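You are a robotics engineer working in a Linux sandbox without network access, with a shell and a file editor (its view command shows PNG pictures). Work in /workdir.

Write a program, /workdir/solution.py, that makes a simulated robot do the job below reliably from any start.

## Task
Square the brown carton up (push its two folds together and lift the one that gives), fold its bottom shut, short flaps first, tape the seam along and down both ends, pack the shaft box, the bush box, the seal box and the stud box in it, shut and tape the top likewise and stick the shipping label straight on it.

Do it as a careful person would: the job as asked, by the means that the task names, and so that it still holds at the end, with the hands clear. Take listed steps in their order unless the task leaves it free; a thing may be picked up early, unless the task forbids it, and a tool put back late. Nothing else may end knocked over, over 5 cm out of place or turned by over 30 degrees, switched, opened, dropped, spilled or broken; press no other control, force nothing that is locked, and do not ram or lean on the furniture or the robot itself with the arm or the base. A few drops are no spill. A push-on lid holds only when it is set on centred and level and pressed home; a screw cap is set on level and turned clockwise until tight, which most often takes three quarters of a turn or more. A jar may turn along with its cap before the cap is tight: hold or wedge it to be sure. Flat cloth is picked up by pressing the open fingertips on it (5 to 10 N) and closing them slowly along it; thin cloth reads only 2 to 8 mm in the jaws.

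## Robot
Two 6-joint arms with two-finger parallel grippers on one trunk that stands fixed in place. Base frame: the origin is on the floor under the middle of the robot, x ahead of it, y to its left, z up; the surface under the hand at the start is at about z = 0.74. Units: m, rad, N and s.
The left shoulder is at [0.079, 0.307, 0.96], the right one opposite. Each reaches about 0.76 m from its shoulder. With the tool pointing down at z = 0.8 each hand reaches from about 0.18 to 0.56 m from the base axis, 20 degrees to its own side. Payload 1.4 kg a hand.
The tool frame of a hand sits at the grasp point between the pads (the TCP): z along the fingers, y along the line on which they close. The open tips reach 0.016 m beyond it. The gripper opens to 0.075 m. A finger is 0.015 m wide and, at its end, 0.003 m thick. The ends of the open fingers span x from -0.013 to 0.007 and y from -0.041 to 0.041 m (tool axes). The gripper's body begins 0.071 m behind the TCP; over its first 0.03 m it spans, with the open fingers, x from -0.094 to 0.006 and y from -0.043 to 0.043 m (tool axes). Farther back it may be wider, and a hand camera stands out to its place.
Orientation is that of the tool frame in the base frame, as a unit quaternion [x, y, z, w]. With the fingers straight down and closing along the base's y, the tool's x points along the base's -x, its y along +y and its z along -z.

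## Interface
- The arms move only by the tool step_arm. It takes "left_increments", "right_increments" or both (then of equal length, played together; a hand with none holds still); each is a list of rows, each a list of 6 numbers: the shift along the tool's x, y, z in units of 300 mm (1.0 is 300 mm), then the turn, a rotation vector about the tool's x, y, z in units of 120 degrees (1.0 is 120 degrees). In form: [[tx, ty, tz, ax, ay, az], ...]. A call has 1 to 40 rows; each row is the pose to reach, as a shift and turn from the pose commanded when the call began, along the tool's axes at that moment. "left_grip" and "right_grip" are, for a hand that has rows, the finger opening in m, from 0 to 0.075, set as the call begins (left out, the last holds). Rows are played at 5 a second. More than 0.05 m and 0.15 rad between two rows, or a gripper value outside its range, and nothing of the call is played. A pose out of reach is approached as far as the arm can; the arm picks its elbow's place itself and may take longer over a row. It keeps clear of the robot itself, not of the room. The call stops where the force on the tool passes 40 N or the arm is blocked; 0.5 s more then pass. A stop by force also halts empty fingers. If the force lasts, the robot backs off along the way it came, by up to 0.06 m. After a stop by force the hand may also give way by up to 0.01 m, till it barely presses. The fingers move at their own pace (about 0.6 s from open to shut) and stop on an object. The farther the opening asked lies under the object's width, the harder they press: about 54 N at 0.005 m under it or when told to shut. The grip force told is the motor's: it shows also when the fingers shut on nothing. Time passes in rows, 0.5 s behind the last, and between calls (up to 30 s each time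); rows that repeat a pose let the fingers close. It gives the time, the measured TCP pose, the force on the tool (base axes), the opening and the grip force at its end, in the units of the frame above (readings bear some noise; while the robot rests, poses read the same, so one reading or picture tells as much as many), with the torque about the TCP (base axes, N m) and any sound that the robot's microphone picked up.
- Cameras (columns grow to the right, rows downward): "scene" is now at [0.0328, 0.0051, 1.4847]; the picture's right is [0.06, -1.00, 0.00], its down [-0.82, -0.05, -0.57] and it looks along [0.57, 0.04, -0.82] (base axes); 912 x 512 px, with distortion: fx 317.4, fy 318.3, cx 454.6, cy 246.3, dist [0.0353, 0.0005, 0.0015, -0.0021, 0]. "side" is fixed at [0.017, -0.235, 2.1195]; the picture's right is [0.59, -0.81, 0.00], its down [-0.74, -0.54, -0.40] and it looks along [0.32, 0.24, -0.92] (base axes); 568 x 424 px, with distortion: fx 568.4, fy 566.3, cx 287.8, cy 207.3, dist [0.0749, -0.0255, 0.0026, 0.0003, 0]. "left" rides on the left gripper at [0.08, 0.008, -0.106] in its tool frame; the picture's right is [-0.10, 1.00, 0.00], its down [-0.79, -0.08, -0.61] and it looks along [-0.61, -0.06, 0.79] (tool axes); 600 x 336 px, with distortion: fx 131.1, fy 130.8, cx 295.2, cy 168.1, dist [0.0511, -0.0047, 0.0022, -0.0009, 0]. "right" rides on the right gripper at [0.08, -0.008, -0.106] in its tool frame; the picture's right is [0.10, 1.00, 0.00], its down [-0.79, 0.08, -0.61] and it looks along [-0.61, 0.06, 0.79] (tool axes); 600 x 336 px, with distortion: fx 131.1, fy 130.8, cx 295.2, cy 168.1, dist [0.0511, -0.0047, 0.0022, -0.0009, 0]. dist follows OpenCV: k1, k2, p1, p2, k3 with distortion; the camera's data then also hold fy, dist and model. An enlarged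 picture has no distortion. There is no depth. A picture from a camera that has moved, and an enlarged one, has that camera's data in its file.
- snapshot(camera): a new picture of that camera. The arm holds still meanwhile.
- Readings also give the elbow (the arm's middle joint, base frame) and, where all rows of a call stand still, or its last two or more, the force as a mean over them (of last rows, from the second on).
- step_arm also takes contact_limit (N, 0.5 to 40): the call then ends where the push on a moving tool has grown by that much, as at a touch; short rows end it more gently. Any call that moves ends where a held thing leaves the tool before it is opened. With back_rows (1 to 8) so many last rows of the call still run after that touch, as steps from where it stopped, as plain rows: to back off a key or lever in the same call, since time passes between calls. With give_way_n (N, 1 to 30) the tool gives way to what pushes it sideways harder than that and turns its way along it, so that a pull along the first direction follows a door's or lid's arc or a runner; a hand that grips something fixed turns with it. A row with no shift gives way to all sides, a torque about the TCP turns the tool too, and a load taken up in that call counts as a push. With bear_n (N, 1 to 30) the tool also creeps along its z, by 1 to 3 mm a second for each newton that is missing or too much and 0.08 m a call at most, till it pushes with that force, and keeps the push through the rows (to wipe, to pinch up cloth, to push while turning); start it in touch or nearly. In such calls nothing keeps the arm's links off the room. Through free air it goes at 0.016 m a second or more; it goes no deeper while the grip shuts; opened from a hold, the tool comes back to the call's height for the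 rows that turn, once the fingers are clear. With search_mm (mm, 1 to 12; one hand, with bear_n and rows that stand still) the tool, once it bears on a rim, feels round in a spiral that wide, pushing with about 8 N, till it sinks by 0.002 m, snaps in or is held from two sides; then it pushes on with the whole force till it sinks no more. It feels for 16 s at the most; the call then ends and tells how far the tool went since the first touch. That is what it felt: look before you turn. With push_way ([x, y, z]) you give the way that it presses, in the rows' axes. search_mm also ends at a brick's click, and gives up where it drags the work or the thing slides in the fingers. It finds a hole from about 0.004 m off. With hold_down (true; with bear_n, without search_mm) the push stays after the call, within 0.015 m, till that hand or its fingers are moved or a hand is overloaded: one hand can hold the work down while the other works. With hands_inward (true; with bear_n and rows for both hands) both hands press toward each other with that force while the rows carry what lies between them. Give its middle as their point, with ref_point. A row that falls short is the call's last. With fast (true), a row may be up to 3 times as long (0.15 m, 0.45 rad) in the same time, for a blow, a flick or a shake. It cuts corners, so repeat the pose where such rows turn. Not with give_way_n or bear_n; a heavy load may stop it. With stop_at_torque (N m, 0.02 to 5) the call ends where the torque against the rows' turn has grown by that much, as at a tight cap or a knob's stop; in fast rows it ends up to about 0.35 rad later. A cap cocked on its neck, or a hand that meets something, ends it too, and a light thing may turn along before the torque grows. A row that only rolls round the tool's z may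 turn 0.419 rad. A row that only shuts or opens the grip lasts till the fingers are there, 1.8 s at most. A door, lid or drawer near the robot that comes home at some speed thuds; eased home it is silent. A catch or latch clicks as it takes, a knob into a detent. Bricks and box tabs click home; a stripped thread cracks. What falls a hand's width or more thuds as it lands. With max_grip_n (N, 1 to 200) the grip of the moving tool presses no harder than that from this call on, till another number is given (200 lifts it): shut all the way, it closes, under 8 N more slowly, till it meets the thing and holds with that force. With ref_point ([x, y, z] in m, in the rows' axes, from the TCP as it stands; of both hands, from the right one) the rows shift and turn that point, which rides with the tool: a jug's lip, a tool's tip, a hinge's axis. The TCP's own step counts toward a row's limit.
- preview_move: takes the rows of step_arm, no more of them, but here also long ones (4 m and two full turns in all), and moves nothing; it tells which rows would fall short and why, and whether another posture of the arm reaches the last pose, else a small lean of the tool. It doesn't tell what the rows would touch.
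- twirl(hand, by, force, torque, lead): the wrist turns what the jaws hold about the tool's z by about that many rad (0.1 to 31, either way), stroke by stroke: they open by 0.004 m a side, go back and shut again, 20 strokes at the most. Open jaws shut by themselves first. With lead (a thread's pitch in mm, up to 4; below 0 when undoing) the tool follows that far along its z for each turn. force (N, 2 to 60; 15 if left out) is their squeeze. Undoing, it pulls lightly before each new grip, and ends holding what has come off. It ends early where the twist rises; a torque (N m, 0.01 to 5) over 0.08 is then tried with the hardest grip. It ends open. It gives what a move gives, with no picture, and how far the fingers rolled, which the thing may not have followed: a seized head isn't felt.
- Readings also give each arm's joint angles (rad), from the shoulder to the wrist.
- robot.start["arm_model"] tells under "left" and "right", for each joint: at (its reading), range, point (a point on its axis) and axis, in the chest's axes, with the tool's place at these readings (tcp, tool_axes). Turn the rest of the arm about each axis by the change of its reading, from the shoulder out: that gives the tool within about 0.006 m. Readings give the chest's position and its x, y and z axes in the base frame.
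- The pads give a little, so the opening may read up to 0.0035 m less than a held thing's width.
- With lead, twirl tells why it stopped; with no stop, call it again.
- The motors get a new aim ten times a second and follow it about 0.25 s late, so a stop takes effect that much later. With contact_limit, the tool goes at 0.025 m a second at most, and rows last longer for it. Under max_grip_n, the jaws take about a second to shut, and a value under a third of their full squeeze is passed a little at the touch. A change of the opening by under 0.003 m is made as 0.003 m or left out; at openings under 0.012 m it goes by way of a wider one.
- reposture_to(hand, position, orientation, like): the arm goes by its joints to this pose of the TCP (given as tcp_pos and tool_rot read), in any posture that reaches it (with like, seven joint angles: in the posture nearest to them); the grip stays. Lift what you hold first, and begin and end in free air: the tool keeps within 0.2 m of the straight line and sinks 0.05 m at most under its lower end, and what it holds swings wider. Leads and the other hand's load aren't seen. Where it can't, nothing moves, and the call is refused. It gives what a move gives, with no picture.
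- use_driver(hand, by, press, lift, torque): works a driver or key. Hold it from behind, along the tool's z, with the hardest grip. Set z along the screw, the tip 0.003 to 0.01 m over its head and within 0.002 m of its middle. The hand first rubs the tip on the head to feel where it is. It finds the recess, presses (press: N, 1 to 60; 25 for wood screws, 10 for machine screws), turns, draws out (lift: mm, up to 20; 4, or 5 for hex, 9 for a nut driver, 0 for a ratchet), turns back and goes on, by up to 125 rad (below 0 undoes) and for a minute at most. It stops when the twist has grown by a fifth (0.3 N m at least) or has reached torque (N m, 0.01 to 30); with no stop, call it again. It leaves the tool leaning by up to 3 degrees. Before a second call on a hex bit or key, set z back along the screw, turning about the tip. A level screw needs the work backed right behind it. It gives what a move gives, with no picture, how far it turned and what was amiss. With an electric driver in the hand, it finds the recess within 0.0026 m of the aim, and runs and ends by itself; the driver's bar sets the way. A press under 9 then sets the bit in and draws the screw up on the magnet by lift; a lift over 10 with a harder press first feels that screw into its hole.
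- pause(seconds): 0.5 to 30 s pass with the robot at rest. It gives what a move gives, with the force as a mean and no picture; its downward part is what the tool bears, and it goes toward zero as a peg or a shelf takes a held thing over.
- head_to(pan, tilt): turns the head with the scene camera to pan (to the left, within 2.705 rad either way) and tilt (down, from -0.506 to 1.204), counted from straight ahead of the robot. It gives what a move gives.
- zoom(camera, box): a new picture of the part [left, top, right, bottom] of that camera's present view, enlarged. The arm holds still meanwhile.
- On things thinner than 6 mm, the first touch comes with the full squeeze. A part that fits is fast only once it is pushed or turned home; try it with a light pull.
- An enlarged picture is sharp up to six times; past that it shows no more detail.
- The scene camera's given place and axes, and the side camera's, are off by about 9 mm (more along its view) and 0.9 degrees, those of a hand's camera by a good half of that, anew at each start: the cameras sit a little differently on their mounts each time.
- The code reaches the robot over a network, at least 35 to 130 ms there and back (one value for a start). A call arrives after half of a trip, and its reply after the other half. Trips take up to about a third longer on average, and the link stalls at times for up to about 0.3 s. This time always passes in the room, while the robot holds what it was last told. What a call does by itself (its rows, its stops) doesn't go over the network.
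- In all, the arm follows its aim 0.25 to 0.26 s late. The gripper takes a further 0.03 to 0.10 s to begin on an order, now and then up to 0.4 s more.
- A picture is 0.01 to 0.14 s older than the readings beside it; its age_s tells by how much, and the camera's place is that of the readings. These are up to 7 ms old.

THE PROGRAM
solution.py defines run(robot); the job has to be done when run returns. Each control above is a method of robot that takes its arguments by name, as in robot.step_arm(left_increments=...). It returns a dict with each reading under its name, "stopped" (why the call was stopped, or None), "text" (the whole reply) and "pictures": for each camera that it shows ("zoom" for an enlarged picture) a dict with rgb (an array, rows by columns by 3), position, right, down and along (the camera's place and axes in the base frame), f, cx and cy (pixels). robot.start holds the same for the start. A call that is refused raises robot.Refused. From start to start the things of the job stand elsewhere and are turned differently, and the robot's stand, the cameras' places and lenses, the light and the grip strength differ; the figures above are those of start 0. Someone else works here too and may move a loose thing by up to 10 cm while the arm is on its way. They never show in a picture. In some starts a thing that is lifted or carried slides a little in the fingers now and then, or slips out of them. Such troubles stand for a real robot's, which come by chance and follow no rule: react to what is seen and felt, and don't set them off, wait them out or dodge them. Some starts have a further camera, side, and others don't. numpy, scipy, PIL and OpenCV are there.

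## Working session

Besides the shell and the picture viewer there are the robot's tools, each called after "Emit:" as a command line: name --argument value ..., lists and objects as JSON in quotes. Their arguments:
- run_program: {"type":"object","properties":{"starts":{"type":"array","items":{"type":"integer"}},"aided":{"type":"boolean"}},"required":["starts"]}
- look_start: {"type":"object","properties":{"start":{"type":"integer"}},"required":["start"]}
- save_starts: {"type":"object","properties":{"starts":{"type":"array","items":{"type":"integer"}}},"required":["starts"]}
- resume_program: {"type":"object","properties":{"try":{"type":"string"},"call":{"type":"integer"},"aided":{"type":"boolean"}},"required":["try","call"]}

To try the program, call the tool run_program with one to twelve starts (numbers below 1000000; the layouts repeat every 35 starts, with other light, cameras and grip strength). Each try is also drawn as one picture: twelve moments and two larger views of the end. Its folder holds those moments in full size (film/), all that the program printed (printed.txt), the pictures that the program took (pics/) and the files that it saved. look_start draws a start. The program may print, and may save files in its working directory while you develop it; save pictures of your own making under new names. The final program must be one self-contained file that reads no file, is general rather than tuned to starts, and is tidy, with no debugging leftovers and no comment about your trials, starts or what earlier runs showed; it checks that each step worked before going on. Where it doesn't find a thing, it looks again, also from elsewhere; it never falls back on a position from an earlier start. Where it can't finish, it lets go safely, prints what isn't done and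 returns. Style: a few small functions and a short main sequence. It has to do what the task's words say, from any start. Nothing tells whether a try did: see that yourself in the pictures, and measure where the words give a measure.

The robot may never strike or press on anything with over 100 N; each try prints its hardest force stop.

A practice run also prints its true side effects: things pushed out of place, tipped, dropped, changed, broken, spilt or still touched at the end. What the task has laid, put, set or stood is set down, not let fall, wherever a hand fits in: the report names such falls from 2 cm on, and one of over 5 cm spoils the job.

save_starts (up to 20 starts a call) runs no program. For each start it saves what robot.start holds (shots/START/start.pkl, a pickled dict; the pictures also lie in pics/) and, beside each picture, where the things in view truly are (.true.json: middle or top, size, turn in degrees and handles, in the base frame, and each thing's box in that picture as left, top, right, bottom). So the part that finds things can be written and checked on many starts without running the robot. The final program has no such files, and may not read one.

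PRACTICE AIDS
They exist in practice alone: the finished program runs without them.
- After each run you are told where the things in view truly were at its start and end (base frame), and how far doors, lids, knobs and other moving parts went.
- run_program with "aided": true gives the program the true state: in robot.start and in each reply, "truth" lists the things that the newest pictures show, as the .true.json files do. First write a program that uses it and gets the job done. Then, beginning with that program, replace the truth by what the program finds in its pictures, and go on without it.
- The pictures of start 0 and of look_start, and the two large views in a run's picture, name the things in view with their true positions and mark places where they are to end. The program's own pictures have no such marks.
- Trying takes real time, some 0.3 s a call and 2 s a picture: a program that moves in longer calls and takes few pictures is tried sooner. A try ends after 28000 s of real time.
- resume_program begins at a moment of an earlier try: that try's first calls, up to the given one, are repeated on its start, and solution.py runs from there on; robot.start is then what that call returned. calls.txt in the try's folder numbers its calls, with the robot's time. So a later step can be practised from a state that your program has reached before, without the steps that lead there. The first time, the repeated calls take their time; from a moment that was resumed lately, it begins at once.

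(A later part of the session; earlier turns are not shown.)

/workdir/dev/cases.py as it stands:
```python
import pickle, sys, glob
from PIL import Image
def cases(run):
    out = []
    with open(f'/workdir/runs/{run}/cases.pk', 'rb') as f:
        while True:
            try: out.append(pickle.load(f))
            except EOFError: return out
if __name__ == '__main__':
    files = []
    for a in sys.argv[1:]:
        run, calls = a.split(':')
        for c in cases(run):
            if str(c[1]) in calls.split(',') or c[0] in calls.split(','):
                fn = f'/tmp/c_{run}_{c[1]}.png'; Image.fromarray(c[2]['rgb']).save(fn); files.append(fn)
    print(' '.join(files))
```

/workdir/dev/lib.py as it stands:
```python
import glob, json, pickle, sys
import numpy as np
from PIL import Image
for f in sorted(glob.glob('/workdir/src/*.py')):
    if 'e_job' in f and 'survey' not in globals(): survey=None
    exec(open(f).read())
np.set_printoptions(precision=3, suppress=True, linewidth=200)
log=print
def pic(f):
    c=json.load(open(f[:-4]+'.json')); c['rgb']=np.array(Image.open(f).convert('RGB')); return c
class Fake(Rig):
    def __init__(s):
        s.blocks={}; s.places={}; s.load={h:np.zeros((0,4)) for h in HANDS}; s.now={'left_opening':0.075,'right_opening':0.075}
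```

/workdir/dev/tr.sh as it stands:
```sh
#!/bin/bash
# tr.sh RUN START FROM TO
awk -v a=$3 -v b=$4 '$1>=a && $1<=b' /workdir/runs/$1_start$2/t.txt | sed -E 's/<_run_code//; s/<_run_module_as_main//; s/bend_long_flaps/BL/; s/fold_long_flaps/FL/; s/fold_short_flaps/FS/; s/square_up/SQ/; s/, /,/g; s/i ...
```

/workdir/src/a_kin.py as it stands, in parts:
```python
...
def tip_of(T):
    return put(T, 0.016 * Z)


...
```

View /workdir/v/a.png

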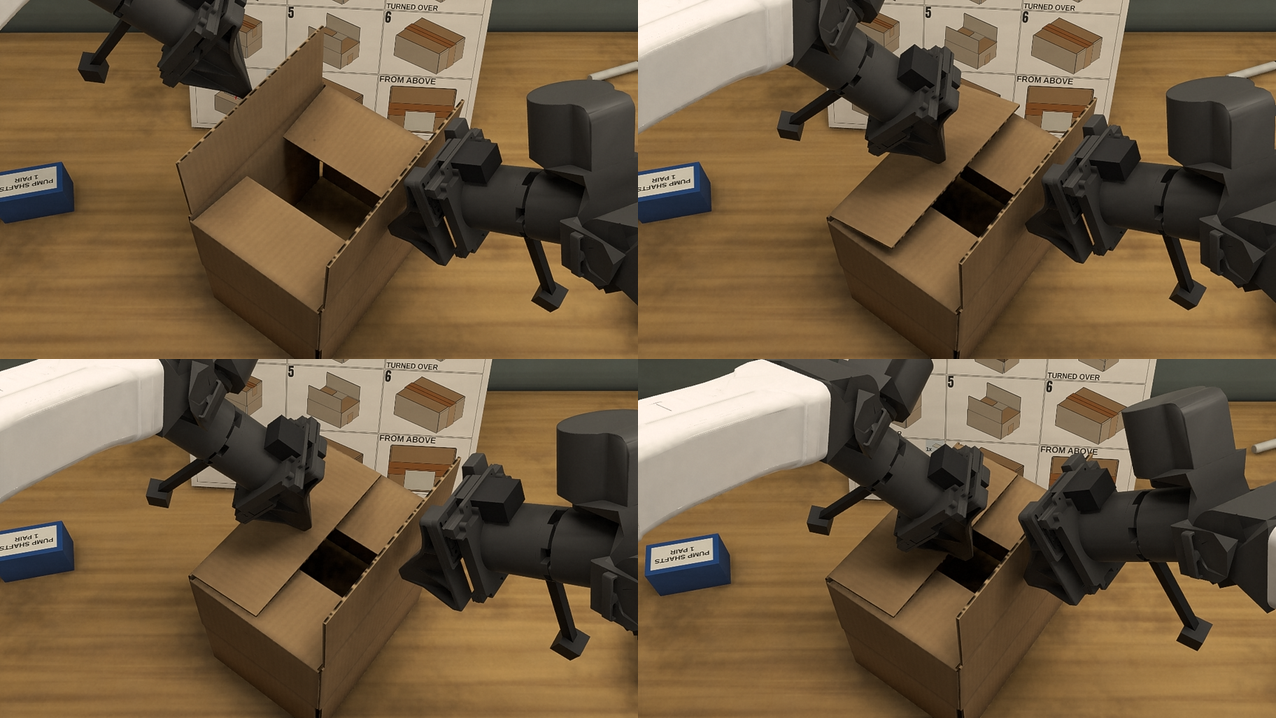

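```bash
cd /workdir && dev/tr.sh 076 19 198 215 | sed -E 's/bw=92 //; s/[lr]bf=[0-9]+ //g'; python3 - <<'E'
import sys; sys.path.insert(0,'dev')
exec(open('dev/lib.py').read())
from cases import cases
for s in (19,2):
  for c in cases(f'076_start{s}')[-3:]: print(s, c[0], c[1], tip_of(c[4]['left'][0]), c[4]['left'][0][:3,2])
for s,n in ((19,174),(25,186),(3,175),(13,202),(26,258),(5,228)):
  c=min(cases(f'076_start{s}'), key=lambda c: abs(c[1]-n)); T=c[4]['left'][0]; print(s,c[1],'lean',np.degrees(np.arccos(-T[2,2])).round(1),'az',np.degrees(np.arctan2(T[1,2],T[0,2])).round(),'y_z',T[2,1].round(2))
E
for s in 10 1 0 26 5 13; do echo $s; grep -E '^slide' runs/076_start$s/o.txt | head -3;  grep slide_box runs/076_start$s/t.txt | grep -v travel | head -9 | sed -E 's/.*pull_box[^ ]* //; s/C\[[^ ]* [^ ]* [^ ]* //; s/, /,/g; s/bw=178//'; done
```

```text
198 349 track<hold_down<tape C[429,-23,876]/41/0 bbf=57 fbf=57 L[-2,66,236]F[0,-2,-3]o62
199 350 track<hold_down<tape C[429,-23,876]/41/0 bbf=65 fbf=66 L[-1,63,226]F[0,-2,-4]o53
200 351 track<hold_down<tape C[429,-23,876]/41/0 bbf=74 fbf=76 L[0,63,216]F[0,-1,-6]o48
202 352 track<hold_down<tape C[429,-23,876]/41/0 bbf=84 fbf=84 L[0,64,205]F[0,-1,-7]o42
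203 354 hold_down<tape C[429,-23,876]/41/0 bbf=90 fbf=90 L[-3,69,195]F[0,-3,-14]o42
205 360 travel<tape C[429,-23,876]/41/0 bbf=90 fbf=90 R[19,-173,390]F[-1,0,4]o22 red [541,-167,1086]/172/86
206 361 roll<settle C[429,-23,876]/41/0 bbf=90 fbf=90 R[21,-182,418]F[-1,0,4]o22 red [554,-169,1111]/27/93
209 363 roll<tape C[429,-23,876]/41/0 bbf=90 fbf=90 R[12,-196,324]F[1,0,4]o22 red [557,-186,1018]/28/93
210 365 roll<touch C[410,1,876]/41/0 bbf=90 fbf=90 R[13,-183,313]F[-2,5,3]o22 red [530,-155,1007]/112/92
19 snap 207 [0.382 0.027 0.935] [ 0.51  -0.578 -0.637]
19 roller 208 [0.382 0.027 0.935] [ 0.51  -0.578 -0.637]
19 snap 211 [0.382 0.027 0.935] [ 0.513 -0.581 -0.632]
2 snap 247 [0.434 0.008 0.937] [ 0.609 -0.493 -0.622]
2 roller 248 [0.434 0.008 0.937] [ 0.609 -0.493 -0.622]
2 snap 251 [0.435 0.008 0.937] [ 0.609 -0.493 -0.622]
19 174 lean 44.8 az -89.0 y_z 0.02
25 186 lean 44.8 az -92.0 y_z 0.01
3 175 lean 44.7 az -80.0 y_z 0.01
13 202 lean 45.1 az -70.0 y_z 0.01
26 258 lean 44.8 az -82.0 y_z -0.0
5 228 lean 44.8 az -80.0 y_z 0.01
10
slide [-0.069 -0.01   0.   ] [0.739 0.396 0.79 ] [ 0.758  0.107 -0.643]
slide [-0.069 -0.01   0.   ] [0.739 0.396 0.79 ] [ 0.758  0.107 -0.643]
slide [-0.069 -0.01   0.   ] [0.739 0.396 0.79 ] [ 0.758  0.107 -0.643]
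 L[358,284,67]F[1,0,-1]o22   
 L[356,284,61]F[1,0,-1]o22   
 L[351,285,44]F[1,0,-6]o22   
 L[341,286,44]F[-1,0,-7]o22   
 L[326,286,44]F[-1,0,-6]o22   
 L[307,287,44]F[-1,0,-6]o22   
 L[252,289,-3]F[-2,0,0]o22   
 L[261,290,2]F[0,0,0]o22   
 L[259,290,46]F[-1,0,2]o22   
1
slide [-0.039  0.012  0.   ] [0.733 0.144 0.774] [ 0.746 -0.173 -0.643]
slide [-0.039 -0.008  0.   ] [0.733 0.144 0.774] [ 0.746 -0.173 -0.643]
slide [-0.039 -0.008  0.   ] [0.733 0.144 0.774] [ 0.746 -0.173 -0.643]
 L[284,183,51]F[0,0,-1]o22   
 L[283,186,45]F[0,0,0]o22   
 L[285,185,41]F[1,0,-7]o22   
 L[274,192,42]F[-1,0,-7]o22   
 L[266,193,42]F[-1,0,-7]o22   
 L[256,198,41]F[-1,0,-6]o22   
 L[245,202,41]F[-1,0,-6]o22   
 L[243,202,41]F[0,0,-7]o22   
 L[242,206,86]F[-1,0,1]o22   
0
slide [-0.097 -0.026  0.   ] [0.723 0.476 0.79 ] [ 0.876  0.233 -0.423]
slide [-0.097 -0.026  0.   ] [0.723 0.476 0.79 ] [ 0.876  0.233 -0.423]
slide [-0.097 -0.026  0.   ] [0.723 0.476 0.79 ] [ 0.876  0.233 -0.423]
 L[417,275,64]F[2,0,-1]o22   
 L[418,276,56]F[4,0,-8]o22   
 L[398,277,57]F[-3,0,-6]o22   
 L[378,279,66]F[-5,0,-5]o22   stopped in row 3 (left hand): the arm was blocked (hand on something o
 L[309,282,7]F[-2,0,-1]o22 bush[508,473,757]/-131/0  
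 L[304,281,19]F[8,-1,-7]o22   
 L[304,282,18]F[13,-1,-12]o22   
 L[296,283,57]F[1,0,1]o22   
 L[416,275,61]F[1,0,0]o22   
26
slide [-0.097 -0.026  0.   ] [0.728 0.481 0.79 ] [ 0.739  0.201 -0.643]
slide [-0.097 -0.026  0.   ] [0.728 0.481 0.79 ] [ 0.739  0.201 -0.643]
slide [-0.097 -0.026  0.   ] [0.728 0.481 0.79 ] [ 0.739  0.201 -0.643]
 L[374,355,66]F[1,0,-1]o22   
 L[374,356,60]F[1,0,0]o22   
 L[373,356,50]F[0,0,-6]o22   
 L[351,355,49]F[-1,0,-7]o22   
 L[329,354,49]F[-1,0,-7]o22   
 L[271,353,1]F[-2,0,0]o22   
 L[250,351,3]F[-1,0,1]o22   
 L[254,352,6]F[-1,0,2]o22   
 L[251,351,50]F[-1,0,1]o22   
5
slide [-0.014  0.096  0.   ] [0.665 0.216 0.79 ] [ 0.568 -0.079 -0.819]
slide [-0.036  0.017  0.   ] [0.659 0.299 0.79 ] [ 0.5   -0.001 -0.866]
 L[250,112,65]F[1,0,-1]o22   
 L[250,111,62]F[1,0,-1]o22   
 L[243,114,46]F[1,0,-6]o22   
 L[246,120,46]F[1,3,-6]o21   
 L[257,156,46]F[1,3,-6]o22 shaf[660,254,765]/67/0  
 L[260,180,46]F[0,3,-6]o22 shaf[657,276,765]/63/0  
 L[261,205,47]F[0,3,-6]o22 shaf[651,299,765]/59/0  
 L[261,206,47]F[0,3,-6]o22   
 L[259,202,90]F[-1,1,2]o22   
13
slide [-0.072  0.009  0.   ] [0.664 0.516 0.79 ] [ 0.605  0.216 -0.766]
 L[315,409,69]F[1,0,-2]o22   
 L[313,409,57]F[1,0,-1]o22   
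 L[309,408,46]F[1,0,-6]o22   
 L[306,413,47]F[-3,1,-5]o22   
 L[286,420,47]F[-4,0,-4]o22 shaf[637,516,765]/132/0  
 L[267,426,47]F[-4,0,-5]o22 shaf[619,518,765]/138/0  
 L[247,432,47]F[-4,1,-5]o22 shaf[601,521,765]/143/0  
 L[246,433,46]F[-4,1,-5]o22   
 L[246,431,93]F[-1,0,1]o22   
```

```bash
cd /workdir && for s in 19 3 2 14 25 10 0 13 26 5; do echo "-- $s: $(grep -E '^(crack|lift|square)' runs/076_start$s/o.txt | awk '{printf "%s ", ($1=="lift"? $2":"$3 : $1=="cracked"? "rest"$3 : $1=="square"? "SQ"$2 : "c"$2)}')"; done; grep -E 'carton|STOP' runs/076_start23/o.txt | cut -c1-100 | tail -7;  dev/tr.sh 076 14 71 100
```

```text
-- 19: c7.1 c23.5 c36.6 c20.1 rest7.7 14:14.4 22:20.5 30:27.9 45:43.4 75:67.5 105:108.1 120:123.3 130:133.6 SQ93.8 
-- 3: c13.0 c28.7 c41.2 c24.5 rest8.2 14:21.7 22:27.8 30:34.7 45:38.8 75:44.4 105:106.5 120:121.3 130:133.7 SQ92.9 
-- 2: c14.9 c31.8 c43.6 c24.9 rest10.1 14:23.1 22:28.5 30:36.1 45:40.0 75:49.1 105:106.8 120:121.9 130:132.3 SQ89.1 
-- 14: c9.5 c26.4 c39.7 c23.0 rest13.4 14:2.0 22:2.0 30:2.1 45:9.5 c36.0 c46.4 c2.0 
-- 25: c9.4 c24.2 c36.0 c20.2 rest6.5 14:15.9 22:22.8 30:29.8 45:43.4 75:55.5 105:106.2 120:121.5 130:135.0 SQ93.6 
-- 10: c11.3 c26.7 c38.2 c22.4 rest7.7 14:15.2 22:20.2 30:29.3 45:42.6 75:58.7 105:104.1 120:121.1 130:135.0 SQ93.6 
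-- 0: c9.0 c26.2 c39.3 c22.8 rest8.4 14:23.1 22:27.8 30:34.6 45:36.2 75:41.3 105:54.0 120:120.5 130:133.6 SQ92.9 
-- 13: c7.5 c24.2 c37.1 c21.5 rest7.9 14:12.5 22:19.7 30:27.5 45:43.1 75:61.5 105:107.8 120:123.4 130:135.0 SQ93.6 
-- 26: c8.7 c24.4 c37.4 c21.2 rest6.9 14:18.1 22:24.5 30:32.0 45:42.7 75:54.5 105:107.1 120:122.5 130:131.8 SQ88.8 
-- 5: c9.2 c26.4 c39.6 c22.5 rest8.2 14:18.1 22:23.6 30:32.1 45:44.8 75:54.9 105:106.9 120:122.7 130:135.0 SQ93.6 
carton flat [0.543 0.22 ] 0.748 2.3 bw=178
carton flat [0.543 0.22 ] 0.748 2.3 bw=178
carton flat [0.417 0.146] 0.748 19.3 bw=178
carton flat [0.409 0.139] 0.748 18.1 bw=178
carton flat [0.408 0.139] 0.748 18.1 bw=178
    raise Trouble('the flat carton could not be slid into place')
<run_path>.Trouble: the flat carton could not be slid into place
73 124 travel<meet_folds<crack_open C[442,-72,748]/3/90 bw=178 L[-1,223,34]F[0,0,1]o0
74 127 travel<meet_folds<crack_open C[442,-72,748]/3/90 bw=178 R[0,-221,40]F[0,0,-1]o6
75 128 track<meet_folds<crack_open C[442,-72,748]/3/90 bw=178 L[1,223,14]F[0,0,-1]o0 R[0,-223,18]F[0,1,-1]o6
76 130 meet_folds<crack_open<SQ C[442,-72,748]/3/90 bw=178 L[0,226,-1]F[0,0,-7]o0 R[-1,-222,5]F[0,1,-4]o6
77 131 track<meet_folds<crack_open C[442,-72,748]/3/90 bw=178 R[0,-221,7]F[0,1,-1]o6
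78 132 track<meet_folds<crack_open C[442,-72,748]/3/90 bw=178 R[1,-213,7]F[0,2,-2]o6
79 135 meet_folds<crack_open<SQ C[440,-53,748]/3/90 bw=178 L[0,202,0]F[0,-8,-4]o0 R[-2,-208,9]F[0,9,0]o6
80 138 press_folds<crack_open<SQ C[439,-51,759]/3/90 bw=170 L[-4,199,1]F[0,-18,-7]o0 R[-3,-202,32]F[1,20,0]o5
81 140 press_folds<crack_open<SQ C[440,-43,782]/3/90 bw=154 L[0,193,0]F[0,-8,-4]o0 R[-2,-199,80]F[0,9,-1]o6
82 142 press_folds<crack_open<SQ C[440,-32,798]/4/90 bw=140 L[2,183,0]F[0,-6,-4]o0 R[-3,-189,113]F[0,6,-1]o6
83 144 press_folds<crack_open<SQ C[441,-45,777]/3/90 bw=157 L[0,196,0]F[0,-3,-3]o0 R[-2,-204,69]F[0,4,-2]o6
84 147 crack_open<SQ C[441,-81,766]/5/90 bw=167 L[9,233,0]F[0,0,0]o0 R[-2,-212,42]F[-1,0,0]o6
85 148 SQ C[441,-67,757]/5/90 bw=172 R[-7,-219,31]F[0,1,0]o70
86 149 SQ C[441,-67,757]/5/90 bw=172 R[-5,-160,30]F[0,1,0]o70
87 151 grip<SQ C[444,-50,769]/5/89 bw=178 R[-7,-173,42]F[0,1,-3]o31
88 153 lift_fold<SQ C[443,-49,771]/5/89 bw=178 L[1,199,1]F[0,-13,-6]o0 R[-6,-168,47]F[0,16,-3]o30
89 155 lift_fold<SQ C[443,-45,779]/5/89 bw=178 L[1,199,0]F[0,-11,-6]o0 R[-7,-168,63]F[1,12,-2]o29
90 156 lift_fold<SQ C[443,-40,789]/5/88 bw=178 L[2,197,0]F[0,-10,-6]o0 R[-6,-167,81]F[0,10,-2]o29
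91 157 lift_fold<SQ C[444,-33,805]/5/89 bw=170 L[1,192,0]F[0,-9,-5]o0 R[-5,-162,113]F[0,11,-3]o29
92 161 SQ C[445,-42,766]/5/89 bw=178 L[3,202,0]F[0,-4,-2]o0 R[-8,-177,36]F[0,0,-3]o30
93 162 grip<SQ C[444,-46,754]/5/90 bw=174 R[-5,-178,30]F[0,1,-2]o70
94 164 SQ C[444,-46,754]/5/90 bw=174 R[-7,-243,29]F[0,-1,-1]o70
95 165 shift<SQ C[444,-46,754]/5/90 bw=174 L[-2,204,47]F[0,0,1]o0 R[-7,-243,75]F[0,-1,1]o70
97 166 travel<meet_folds<crack_open C[444,-46,754]/5/90 bw=174 L[-1,223,35]F[0,0,0]o0
98 168 travel<meet_folds<crack_open C[444,-46,754]/5/90 bw=174 R[1,-223,42]F[0,0,-1]o10
99 169 track<meet_folds<crack_open C[444,-46,754]/5/90 bw=174 L[0,222,15]F[0,0,-1]o0 R[0,-223,19]F[0,1,-1]o10
100 171 meet_folds<crack_open<SQ C[444,-46,754]/5/90 bw=174 L[0,226,-2]F[0,0,-7]o0 R[0,-224,7]F[0,1,-4]o10
```

```bash
cd /workdir && grep -A12 '== 4' runs/076_start0/o.txt | cut -c1-170; n=$(grep -m1 '== 4' runs/076_start0/o.txt | sed 's/.*call \([0-9]*\).*/\1/'); dev/tr.sh 076 0 $((n-8)) $((n+18));  n=$(grep -m1 '== 4' runs/076_start10/o.txt | sed 's/.*call \([0-9]*\).*/\1/'); dev/tr.sh 076 10 $((n-2)) $((n+24))
```

```text
== 4 turning it bottom up: call 175 t 300 cpu 19 real 1204
carton lying [0.391 0.178] 0.828 16.8 bw=87 lw=93 rw=93
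turn 1 0.006538867751500344 {'right': -90, 'left': -60}
 turning (array([-0.003,  0.   ,  0.105]), 86, 'axis', array([-0.999, -0.032,  0.01 ]), [array([ 0.005,  0.124, -0.008]), array([ 0.005, -0.122, -0.003])])
 turning (array([-0.005,  0.   ,  0.186]), 82, 'axis', array([-0.638, -0.063,  0.768]), [array([-0.001,  0.122, -0.006]), array([ 0.006, -0.122, -0.012])])
 turning (array([-0.002, -0.001,  0.171]), 82, 'axis', array([-0.002, -0.01 ,  1.   ]), [array([-0.005,  0.122, -0.006]), array([ 0.   , -0.122, -0.008])])
 turning (array([-0.002, -0.002,  0.141]), 82, 'axis', array([ 0.007, -0.012,  1.   ]), [array([-0.006,  0.122, -0.005]), array([ 0.001, -0.122, -0.008])])
== 5 folding the short bottom flaps: call 187 t 322 cpu 19 real 1292
carton bottom open [0.451 0.119] 0.876 20.4 bw=98 lw=82 rw=82
carton bottom open [0.451 0.119] 0.876 20.4 bw=98 lw=82 rw=82
carton bottom open [0.467 0.115] 0.876 4.7 bw=108 lw=72 rw=72
tom')),
                                                   ~~~~~~~~~~~~~~~~^^^^^^^^^^^^^^^
167 261 lift_fold<SQ C[378,231,818]/18/90 bw=64 L[-4,88,2]F[1,-15,-9]o0 R[-9,-77,160]F[0,2,-5]o28   stopped in row 4 (right hand): the held thing left the tool; the comma
168 262 lift_fold<SQ C[376,229,815]/17/90 bw=60 L[-4,83,1]F[0,-9,-6]o0 R[-10,-72,151]F[0,1,-3]o28
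169 263 lift_fold<SQ C[375,235,807]/17/90 bw=46 L[-4,75,1]F[0,-8,-6]o0 R[-12,-65,130]F[0,2,-3]o28
170 294 SQ C[375,233,806]/17/90 bw=45 L[-4,75,1]F[-1,-7,-5]o0 R[-12,-63,129]F[0,1,-3]o28
171 298 SQ C[390,179,827]/17/90 bw=87 R[-4,-147,193]F[0,0,-1]o28
172 299 SQ C[391,179,827]/17/90 bw=87 L[-4,154,6]F[-2,1,0]o0 stud[344,531,754]/7/0
173 300 shift<SQ C[391,179,827]/17/90 bw=87 L[-7,180,62]F[0,3,2]o0
178 303 travel<turn_over C[391,178,828]/17/90 bw=87 L[15,147,117]F[-1,-4,-3]o50 stud[340,526,754]/7/0
180 309 travel<turn_over C[391,178,828]/17/90 bw=87 R[6,-142,111]F[0,0,-1]o50
181 310 turn_over C[390,179,828]/17/90 bw=87 L[13,128,119]F[1,-8,-4]o50 R[5,-123,111]F[0,1,-1]o50 stud[346,512,754]/5/0
182 312 turn_over C[387,177,845]/19/89 bw=94 L[12,123,131]F[-1,-8,2]o50 R[5,-122,136]F[0,6,1]o50 stud[344,509,754]/5/0
183 315 turn_over C[419,145,926]/21/40 bw=98 L[30,119,198]F[0,-7,0]o50 R[15,-124,192]F[0,6,1]o50
184 318 turn_over C[448,118,911]/20/1 bw=98 L[30,120,160]F[0,-7,0]o50 R[10,-123,159]F[0,6,0]o50
185 320 turn_over C[448,118,881]/21/1 bw=98 L[30,121,131]F[1,-7,-1]o50 R[9,-123,128]F[0,6,1]o50
186 321 turn_over C[451,119,876]/20/0 bw=98 L[29,123,131]F[0,0,0]o50 R[7,-127,131]F[0,1,0]o50
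187 322 turn_over C[451,119,876]/20/0 bw=98 L[35,153,133]F[0,1,0]o50 R[3,-155,133]F[0,0,0]o50
190 331 travel<swing_to<on_bench C[451,119,876]/20/0 bw=98 L[88,5,295]F[0,0,1]o70
191 332 track<swing_to<on_bench C[451,119,876]/20/0 bw=98 L[87,4,286]F[0,0,0]o70
192 332 track<swing_to<on_bench C[451,119,876]/20/0 bw=98 L[87,6,260]F[0,-1,-1]o70
193 334 grip<swing_to<on_bench C[450,119,877]/21/0 bw=98 L[89,5,260]F[0,0,0]o3
207 320 shift<SQ C[424,135,827]/10/90 bw=86 L[-3,191,63]F[0,1,1]o0
212 324 travel<turn_over C[424,135,829]/10/90 bw=86 L[13,146,113]F[-2,-3,-1]o50
214 330 travel<turn_over C[424,135,829]/10/90 bw=86 R[7,-141,110]F[0,0,0]o50
215 331 turn_over C[423,136,828]/10/90 bw=86 L[6,122,105]F[0,-2,1]o50 R[6,-125,110]F[0,1,-1]o50 stud[466,459,754]/-34/0
216 333 turn_over C[423,138,853]/11/90 bw=88 L[4,115,132]F[0,-5,1]o50 R[4,-122,133]F[-1,4,1]o50
217 336 turn_over C[441,82,932]/11/42 bw=94 L[18,112,199]F[1,-5,0]o50 R[7,-125,189]F[0,5,2]o50
218 339 turn_over C[459,37,914]/11/3 bw=96 L[18,112,162]F[0,-6,-1]o50 R[-5,-126,157]F[0,5,1]o50
219 340 turn_over C[458,36,885]/11/3 bw=96 L[19,113,134]F[1,-7,-1]o50 R[-6,-126,127]F[1,6,1]o50
220 342 turn_over C[460,37,876]/10/0 bw=97 L[18,115,132]F[0,1,0]o50 R[-6,-130,130]F[0,0,0]o50
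221 343 turn_over C[460,37,876]/10/0 bw=97 L[22,147,134]F[0,1,-1]o50 R[-9,-162,134]F[1,0,-1]o50
223 350 travel<FS C[460,37,876]/10/0 bw=97 L[0,168,246]F[0,0,1]o0
224 357 travel<FS C[460,37,876]/10/0 bw=97 R[0,-169,245]F[0,0,1]o0
225 358 track<FS C[460,37,876]/10/0 bw=97 L[-2,143,248]F[0,0,1]o0 R[0,-143,248]F[0,0,1]o0
226 358 track<bend<FS C[460,37,876]/10/0 bw=97 L[2,130,253]F[0,0,0]o0 R[-1,-130,251]F[0,0,0]o0
228 359 track<bend<FS C[460,36,876]/11/0 bw=97 lbf=6 rbf=5 L[3,119,252]F[0,-2,-1]o0 R[0,-118,250]F[0,1,0]o0
229 360 track<bend<FS C[460,36,876]/11/0 bw=97 lbf=15 rbf=11 L[4,106,246]F[0,-4,-2]o0 R[1,-111,246]F[0,4,-1]o0
230 361 track<bend<FS C[497,48,876]/33/0 bbf=-2 bw=120 fbf=-12 lbf=25 rbf=8 L[-3,88,244]F[-2,-4,-3]o0 R[-69,-66,242]F[2,4,-1]o0
232 362 track<bend<FS C[506,38,876]/34/0 bbf=-3 bw=129 fbf=-17 lbf=27 rbf=8 L[-8,86,241]F[-2,-5,-6]o0 R[-62,-44,239]F[2,4,-3]o0
233 363 track<bend<FS C[508,25,876]/34/0 bbf=-3 bw=140 fbf=-24 lbf=30 rbf=6 L[-8,86,226]F[-2,-4,-7]o0 R[-51,-25,232]F[2,5,-6]o0
```

```bash
cd /workdir; ls; wc -l src/*.py dev/*.py; cat build.py
```

```text
build.py
dev
mont.py
pics
runs
shots
solution.py
src
start0
tools_ov.py
v
   260 src/a_kin.py
   165 src/b_rig.py
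    48 src/c_things.py
    72 src/d_see.py
   991 src/e_job.py
   129 dev/aid.py
    16 dev/cases.py
    21 dev/col.py
    37 dev/debug.py
   115 dev/dry.py
   146 dev/dv.py
    86 dev/ex.py
    69 dev/kin.py
    13 dev/lib.py
    31 dev/ov.py
    30 dev/plan.py
    18 dev/tops.py
    12 dev/x_crack.py
    14 dev/x_data.py
    12 dev/x_fetch.py
     5 dev/x_label.py
    13 dev/x_probe.py
    10 dev/x_t.py
  2313 total
"""build.py final | [aid] [RUN FIRST] [to LAST] [+file]"""
import sys, glob, pickle, re
a = sys.argv[1:]
parts = sorted(glob.glob('/workdir/src/*.py'))
text = lambda fs: ''.join(open(f).read() for f in fs)
if a == ['final']:
    s = re.sub(r'^ *log\(.*\n', '', text(parts), flags=re.M)
else:
    extra = [x[1:] for x in a if x[0] == '+']; a = [x for x in a if x[0] != '+']
    aid = 'aid' in a; a = [x for x in a if x != 'aid']; last = 99
    if 'to' in a: last = int(a[a.index('to') + 1]); a = a[:a.index('to')]
    run = (a[0] if '_' in a[0] else glob.glob(f'/workdir/runs/{int(a[0]):03d}_*')[0].split('/')[-1]) if a else None; first = int(a[1]) if a else 0
    k = next(i for i, f in enumerate(parts) if 'e_job' in f)
    s = text(parts[:k] + ['/workdir/dev/aid.py'] * aid + parts[k:] + ['/workdir/dev/debug.py'] + extra) + f'FROM, FIRST, LAST = {run!r}, {first}, min({last}, len(STEPS) - 1)\n'
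    if run: print(run, 'call', pickle.loads(pickle.load(open(f'/workdir/runs/{run}/steps.pk', 'rb'))[first])['n'])
open('/workdir/solution.py', 'w').write(s); compile(s, 'solution.py', 'exec')
```

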